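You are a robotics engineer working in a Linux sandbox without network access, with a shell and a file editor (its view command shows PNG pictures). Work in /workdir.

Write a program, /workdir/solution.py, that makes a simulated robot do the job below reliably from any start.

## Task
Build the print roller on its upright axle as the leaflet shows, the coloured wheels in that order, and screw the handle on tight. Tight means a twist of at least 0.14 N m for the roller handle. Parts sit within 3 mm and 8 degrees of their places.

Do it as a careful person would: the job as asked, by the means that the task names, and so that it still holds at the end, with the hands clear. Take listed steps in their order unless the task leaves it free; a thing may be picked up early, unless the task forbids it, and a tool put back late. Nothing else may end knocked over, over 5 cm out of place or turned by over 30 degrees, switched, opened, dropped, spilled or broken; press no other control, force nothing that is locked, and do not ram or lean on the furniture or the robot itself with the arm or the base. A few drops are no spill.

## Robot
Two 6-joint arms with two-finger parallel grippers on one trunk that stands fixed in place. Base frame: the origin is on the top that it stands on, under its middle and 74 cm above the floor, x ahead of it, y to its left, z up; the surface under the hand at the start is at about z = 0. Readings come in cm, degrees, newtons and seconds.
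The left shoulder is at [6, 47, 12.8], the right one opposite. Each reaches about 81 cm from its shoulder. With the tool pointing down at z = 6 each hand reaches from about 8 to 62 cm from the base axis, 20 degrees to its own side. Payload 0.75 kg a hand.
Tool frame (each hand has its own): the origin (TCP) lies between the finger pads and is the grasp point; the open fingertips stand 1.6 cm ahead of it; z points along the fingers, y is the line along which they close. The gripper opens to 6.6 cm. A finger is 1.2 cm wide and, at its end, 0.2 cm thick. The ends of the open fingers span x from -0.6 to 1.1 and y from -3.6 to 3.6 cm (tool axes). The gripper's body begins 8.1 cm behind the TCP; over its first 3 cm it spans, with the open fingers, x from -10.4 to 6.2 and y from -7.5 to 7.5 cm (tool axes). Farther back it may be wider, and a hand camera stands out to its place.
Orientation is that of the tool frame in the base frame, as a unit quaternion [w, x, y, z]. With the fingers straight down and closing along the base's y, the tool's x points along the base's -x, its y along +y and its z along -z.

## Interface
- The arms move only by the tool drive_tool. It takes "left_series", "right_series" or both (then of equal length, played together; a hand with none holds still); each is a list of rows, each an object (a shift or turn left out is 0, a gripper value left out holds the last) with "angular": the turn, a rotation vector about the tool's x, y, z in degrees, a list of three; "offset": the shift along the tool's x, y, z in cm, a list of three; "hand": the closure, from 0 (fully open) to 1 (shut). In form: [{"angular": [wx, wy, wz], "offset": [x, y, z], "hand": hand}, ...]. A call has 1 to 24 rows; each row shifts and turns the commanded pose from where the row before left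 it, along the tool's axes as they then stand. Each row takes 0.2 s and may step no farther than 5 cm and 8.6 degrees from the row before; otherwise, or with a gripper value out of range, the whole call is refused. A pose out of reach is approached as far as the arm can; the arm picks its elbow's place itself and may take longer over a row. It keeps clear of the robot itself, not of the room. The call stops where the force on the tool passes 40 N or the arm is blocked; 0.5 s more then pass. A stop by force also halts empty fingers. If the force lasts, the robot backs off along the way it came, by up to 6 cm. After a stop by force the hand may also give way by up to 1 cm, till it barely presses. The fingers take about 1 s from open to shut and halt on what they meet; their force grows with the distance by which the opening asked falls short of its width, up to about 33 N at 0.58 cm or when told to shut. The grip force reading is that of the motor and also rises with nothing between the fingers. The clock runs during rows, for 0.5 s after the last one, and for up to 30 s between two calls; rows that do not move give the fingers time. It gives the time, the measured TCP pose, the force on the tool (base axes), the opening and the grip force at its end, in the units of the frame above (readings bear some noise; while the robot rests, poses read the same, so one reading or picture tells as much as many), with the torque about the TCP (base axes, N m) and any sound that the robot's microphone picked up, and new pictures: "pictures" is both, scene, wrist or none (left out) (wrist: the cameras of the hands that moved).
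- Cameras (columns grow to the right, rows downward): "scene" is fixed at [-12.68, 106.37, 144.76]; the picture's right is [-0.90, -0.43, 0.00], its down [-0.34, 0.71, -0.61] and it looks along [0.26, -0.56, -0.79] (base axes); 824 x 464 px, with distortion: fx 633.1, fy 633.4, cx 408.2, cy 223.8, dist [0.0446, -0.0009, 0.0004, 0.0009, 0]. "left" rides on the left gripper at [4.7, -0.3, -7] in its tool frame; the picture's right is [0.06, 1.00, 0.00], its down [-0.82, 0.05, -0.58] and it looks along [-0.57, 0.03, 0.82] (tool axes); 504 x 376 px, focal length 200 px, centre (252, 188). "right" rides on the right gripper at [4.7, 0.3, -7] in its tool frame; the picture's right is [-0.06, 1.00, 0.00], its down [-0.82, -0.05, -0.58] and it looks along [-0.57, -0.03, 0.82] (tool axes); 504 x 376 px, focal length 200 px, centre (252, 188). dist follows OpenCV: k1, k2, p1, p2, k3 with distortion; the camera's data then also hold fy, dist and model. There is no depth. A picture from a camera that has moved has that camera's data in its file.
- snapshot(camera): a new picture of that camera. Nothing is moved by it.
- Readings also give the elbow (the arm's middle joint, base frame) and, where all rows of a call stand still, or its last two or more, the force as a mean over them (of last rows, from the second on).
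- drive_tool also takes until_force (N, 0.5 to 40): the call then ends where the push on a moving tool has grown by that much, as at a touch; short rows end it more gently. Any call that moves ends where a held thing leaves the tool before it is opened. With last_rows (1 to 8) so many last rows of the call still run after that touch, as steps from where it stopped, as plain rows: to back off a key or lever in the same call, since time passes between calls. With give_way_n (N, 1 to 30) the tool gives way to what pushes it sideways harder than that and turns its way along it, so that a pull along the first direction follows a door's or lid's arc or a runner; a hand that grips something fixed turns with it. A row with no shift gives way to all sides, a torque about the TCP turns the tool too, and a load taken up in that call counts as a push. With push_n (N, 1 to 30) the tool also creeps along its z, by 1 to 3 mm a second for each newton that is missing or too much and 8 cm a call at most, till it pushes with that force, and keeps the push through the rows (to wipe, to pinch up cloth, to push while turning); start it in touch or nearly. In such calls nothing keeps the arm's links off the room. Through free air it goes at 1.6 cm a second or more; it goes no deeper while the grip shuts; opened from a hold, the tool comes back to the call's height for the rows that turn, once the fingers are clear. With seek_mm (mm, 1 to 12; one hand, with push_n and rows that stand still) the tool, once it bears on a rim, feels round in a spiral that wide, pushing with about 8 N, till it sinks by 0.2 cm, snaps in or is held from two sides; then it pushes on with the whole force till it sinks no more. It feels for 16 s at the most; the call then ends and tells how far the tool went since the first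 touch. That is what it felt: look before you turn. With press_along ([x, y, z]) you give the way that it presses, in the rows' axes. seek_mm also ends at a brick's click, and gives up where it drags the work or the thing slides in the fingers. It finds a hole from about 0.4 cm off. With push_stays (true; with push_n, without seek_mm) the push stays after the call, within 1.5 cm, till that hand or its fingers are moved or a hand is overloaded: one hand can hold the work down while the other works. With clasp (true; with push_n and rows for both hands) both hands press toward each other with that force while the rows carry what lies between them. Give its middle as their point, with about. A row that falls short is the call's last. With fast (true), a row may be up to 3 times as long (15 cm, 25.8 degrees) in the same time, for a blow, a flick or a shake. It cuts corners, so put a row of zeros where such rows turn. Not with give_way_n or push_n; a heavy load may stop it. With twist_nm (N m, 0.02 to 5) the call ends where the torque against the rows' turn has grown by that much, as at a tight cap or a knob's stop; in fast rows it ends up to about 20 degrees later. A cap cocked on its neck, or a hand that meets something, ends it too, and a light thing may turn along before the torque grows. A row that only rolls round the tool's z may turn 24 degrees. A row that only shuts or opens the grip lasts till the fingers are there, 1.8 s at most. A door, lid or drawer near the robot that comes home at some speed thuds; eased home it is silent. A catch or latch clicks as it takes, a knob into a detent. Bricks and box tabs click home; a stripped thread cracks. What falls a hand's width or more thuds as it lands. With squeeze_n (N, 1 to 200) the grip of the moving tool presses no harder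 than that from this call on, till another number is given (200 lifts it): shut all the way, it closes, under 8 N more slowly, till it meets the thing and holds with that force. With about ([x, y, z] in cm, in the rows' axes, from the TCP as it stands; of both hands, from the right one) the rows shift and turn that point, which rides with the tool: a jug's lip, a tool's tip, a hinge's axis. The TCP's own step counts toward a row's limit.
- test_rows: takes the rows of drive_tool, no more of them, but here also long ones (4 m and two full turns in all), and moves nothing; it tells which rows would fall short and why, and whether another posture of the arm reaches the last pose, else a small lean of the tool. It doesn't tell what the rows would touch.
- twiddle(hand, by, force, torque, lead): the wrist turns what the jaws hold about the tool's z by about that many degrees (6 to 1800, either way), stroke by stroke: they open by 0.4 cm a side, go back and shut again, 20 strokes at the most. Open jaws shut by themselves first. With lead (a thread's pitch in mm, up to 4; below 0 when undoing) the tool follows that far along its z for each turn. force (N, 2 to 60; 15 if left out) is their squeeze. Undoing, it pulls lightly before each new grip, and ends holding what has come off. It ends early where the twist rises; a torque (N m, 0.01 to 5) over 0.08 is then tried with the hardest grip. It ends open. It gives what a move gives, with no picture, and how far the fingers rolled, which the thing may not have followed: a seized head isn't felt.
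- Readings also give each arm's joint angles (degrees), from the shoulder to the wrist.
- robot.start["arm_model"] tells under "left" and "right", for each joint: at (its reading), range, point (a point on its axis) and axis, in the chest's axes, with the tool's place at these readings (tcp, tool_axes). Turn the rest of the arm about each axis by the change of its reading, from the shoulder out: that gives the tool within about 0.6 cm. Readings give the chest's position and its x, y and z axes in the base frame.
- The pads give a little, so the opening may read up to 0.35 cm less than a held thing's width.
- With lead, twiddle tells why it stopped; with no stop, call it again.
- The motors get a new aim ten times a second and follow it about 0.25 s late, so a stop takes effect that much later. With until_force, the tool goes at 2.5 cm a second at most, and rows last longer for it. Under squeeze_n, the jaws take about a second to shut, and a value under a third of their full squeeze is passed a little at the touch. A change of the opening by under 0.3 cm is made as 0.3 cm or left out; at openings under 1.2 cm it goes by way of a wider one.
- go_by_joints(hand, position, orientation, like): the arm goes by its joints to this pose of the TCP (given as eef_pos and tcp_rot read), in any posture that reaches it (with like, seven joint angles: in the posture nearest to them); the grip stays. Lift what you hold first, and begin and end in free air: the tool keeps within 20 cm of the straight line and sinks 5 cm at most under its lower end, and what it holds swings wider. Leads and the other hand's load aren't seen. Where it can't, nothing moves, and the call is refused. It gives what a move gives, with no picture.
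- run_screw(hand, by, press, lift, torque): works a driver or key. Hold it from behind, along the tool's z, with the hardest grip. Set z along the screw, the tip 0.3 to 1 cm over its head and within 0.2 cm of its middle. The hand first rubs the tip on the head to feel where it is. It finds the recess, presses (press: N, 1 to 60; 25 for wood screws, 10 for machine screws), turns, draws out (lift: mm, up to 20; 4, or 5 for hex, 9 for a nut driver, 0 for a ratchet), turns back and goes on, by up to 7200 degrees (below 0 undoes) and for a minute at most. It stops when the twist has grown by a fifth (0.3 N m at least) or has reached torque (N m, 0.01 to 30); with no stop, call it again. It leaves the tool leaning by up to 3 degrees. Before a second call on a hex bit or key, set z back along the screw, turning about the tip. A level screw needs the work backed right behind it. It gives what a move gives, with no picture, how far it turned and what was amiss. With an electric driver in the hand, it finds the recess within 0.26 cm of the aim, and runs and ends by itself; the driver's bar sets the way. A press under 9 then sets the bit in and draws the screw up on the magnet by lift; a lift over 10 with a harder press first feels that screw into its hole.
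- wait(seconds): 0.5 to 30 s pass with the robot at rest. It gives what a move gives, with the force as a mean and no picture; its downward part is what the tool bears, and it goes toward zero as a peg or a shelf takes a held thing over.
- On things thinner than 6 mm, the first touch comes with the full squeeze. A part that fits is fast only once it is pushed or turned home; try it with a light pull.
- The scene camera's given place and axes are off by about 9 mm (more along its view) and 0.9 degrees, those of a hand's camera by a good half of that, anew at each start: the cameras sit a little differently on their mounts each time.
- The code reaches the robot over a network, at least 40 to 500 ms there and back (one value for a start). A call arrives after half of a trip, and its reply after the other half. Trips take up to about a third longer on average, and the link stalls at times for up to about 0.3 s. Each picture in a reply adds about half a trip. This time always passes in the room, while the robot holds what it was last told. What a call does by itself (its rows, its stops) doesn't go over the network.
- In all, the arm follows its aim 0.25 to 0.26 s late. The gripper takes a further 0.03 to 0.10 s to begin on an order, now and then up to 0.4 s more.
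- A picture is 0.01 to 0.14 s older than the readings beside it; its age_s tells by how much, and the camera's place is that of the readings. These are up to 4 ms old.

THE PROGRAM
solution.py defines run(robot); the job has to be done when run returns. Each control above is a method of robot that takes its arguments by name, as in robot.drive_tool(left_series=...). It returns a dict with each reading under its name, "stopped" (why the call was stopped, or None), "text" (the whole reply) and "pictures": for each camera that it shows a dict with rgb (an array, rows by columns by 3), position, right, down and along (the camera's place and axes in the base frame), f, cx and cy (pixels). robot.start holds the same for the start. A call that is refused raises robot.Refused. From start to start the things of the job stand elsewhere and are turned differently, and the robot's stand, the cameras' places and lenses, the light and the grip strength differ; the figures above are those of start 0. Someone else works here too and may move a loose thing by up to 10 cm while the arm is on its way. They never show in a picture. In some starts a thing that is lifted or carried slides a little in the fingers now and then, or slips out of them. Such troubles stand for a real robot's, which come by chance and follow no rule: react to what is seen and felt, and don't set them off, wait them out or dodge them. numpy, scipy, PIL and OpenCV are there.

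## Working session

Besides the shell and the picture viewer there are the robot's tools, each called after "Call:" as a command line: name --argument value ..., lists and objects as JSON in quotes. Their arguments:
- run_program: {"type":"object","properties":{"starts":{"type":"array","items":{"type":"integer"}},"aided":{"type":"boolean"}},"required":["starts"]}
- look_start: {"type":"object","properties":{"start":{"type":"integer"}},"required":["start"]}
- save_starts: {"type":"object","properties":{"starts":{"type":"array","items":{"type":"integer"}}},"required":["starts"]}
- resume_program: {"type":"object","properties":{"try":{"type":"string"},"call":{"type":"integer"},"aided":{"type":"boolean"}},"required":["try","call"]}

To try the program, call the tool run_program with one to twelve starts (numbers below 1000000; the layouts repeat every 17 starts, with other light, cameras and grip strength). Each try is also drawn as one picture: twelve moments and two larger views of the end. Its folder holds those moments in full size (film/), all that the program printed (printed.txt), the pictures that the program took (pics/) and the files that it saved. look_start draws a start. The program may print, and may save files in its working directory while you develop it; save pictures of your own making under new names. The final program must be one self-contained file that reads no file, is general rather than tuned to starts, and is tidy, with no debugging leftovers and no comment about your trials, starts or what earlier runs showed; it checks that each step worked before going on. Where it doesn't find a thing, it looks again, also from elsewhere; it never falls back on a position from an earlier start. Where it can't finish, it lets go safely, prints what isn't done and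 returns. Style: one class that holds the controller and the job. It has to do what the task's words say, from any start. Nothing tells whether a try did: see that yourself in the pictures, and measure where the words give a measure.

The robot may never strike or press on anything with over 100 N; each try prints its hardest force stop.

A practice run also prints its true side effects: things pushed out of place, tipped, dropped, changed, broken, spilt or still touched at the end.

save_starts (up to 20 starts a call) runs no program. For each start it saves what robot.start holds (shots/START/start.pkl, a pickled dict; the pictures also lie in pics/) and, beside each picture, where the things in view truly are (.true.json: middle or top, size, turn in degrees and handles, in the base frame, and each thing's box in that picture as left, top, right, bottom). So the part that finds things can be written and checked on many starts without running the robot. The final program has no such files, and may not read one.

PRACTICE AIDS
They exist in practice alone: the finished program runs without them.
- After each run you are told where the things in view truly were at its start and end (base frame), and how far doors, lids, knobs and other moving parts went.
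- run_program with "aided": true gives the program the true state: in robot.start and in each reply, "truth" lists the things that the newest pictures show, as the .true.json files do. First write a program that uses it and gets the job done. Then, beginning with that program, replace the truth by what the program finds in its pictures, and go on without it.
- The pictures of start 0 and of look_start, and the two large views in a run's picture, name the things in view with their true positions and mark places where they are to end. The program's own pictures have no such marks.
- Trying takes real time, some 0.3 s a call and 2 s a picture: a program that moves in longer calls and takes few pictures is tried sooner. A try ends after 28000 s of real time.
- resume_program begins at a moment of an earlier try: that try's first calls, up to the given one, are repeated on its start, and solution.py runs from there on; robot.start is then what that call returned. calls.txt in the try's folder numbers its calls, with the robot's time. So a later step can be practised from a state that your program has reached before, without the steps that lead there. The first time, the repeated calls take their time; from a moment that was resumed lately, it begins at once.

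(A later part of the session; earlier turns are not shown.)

View /tmp/md.png

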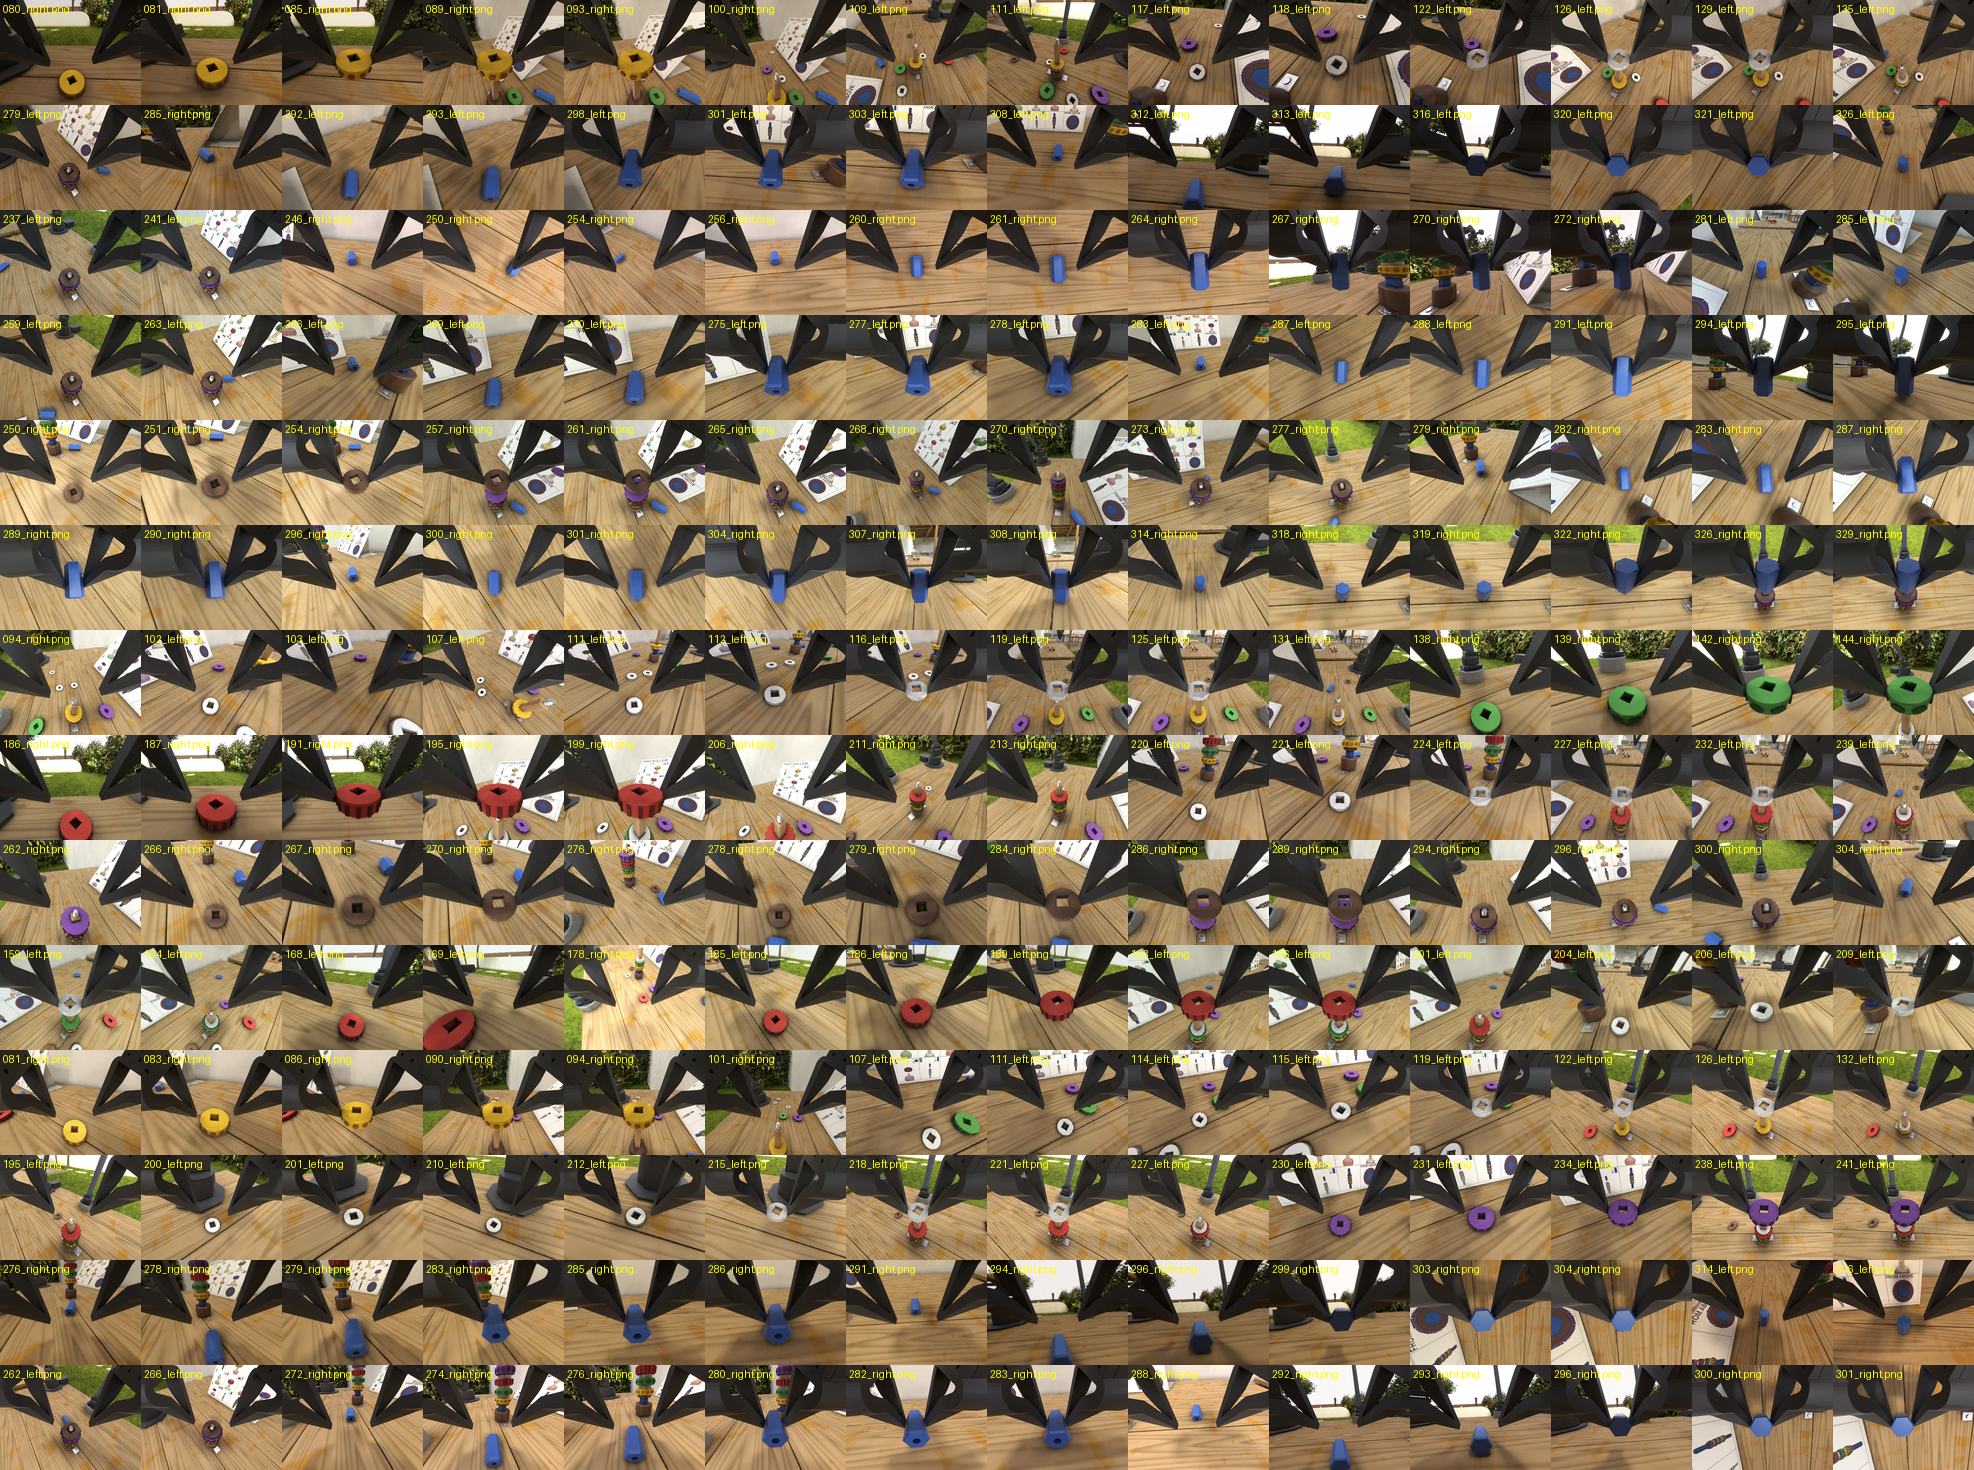

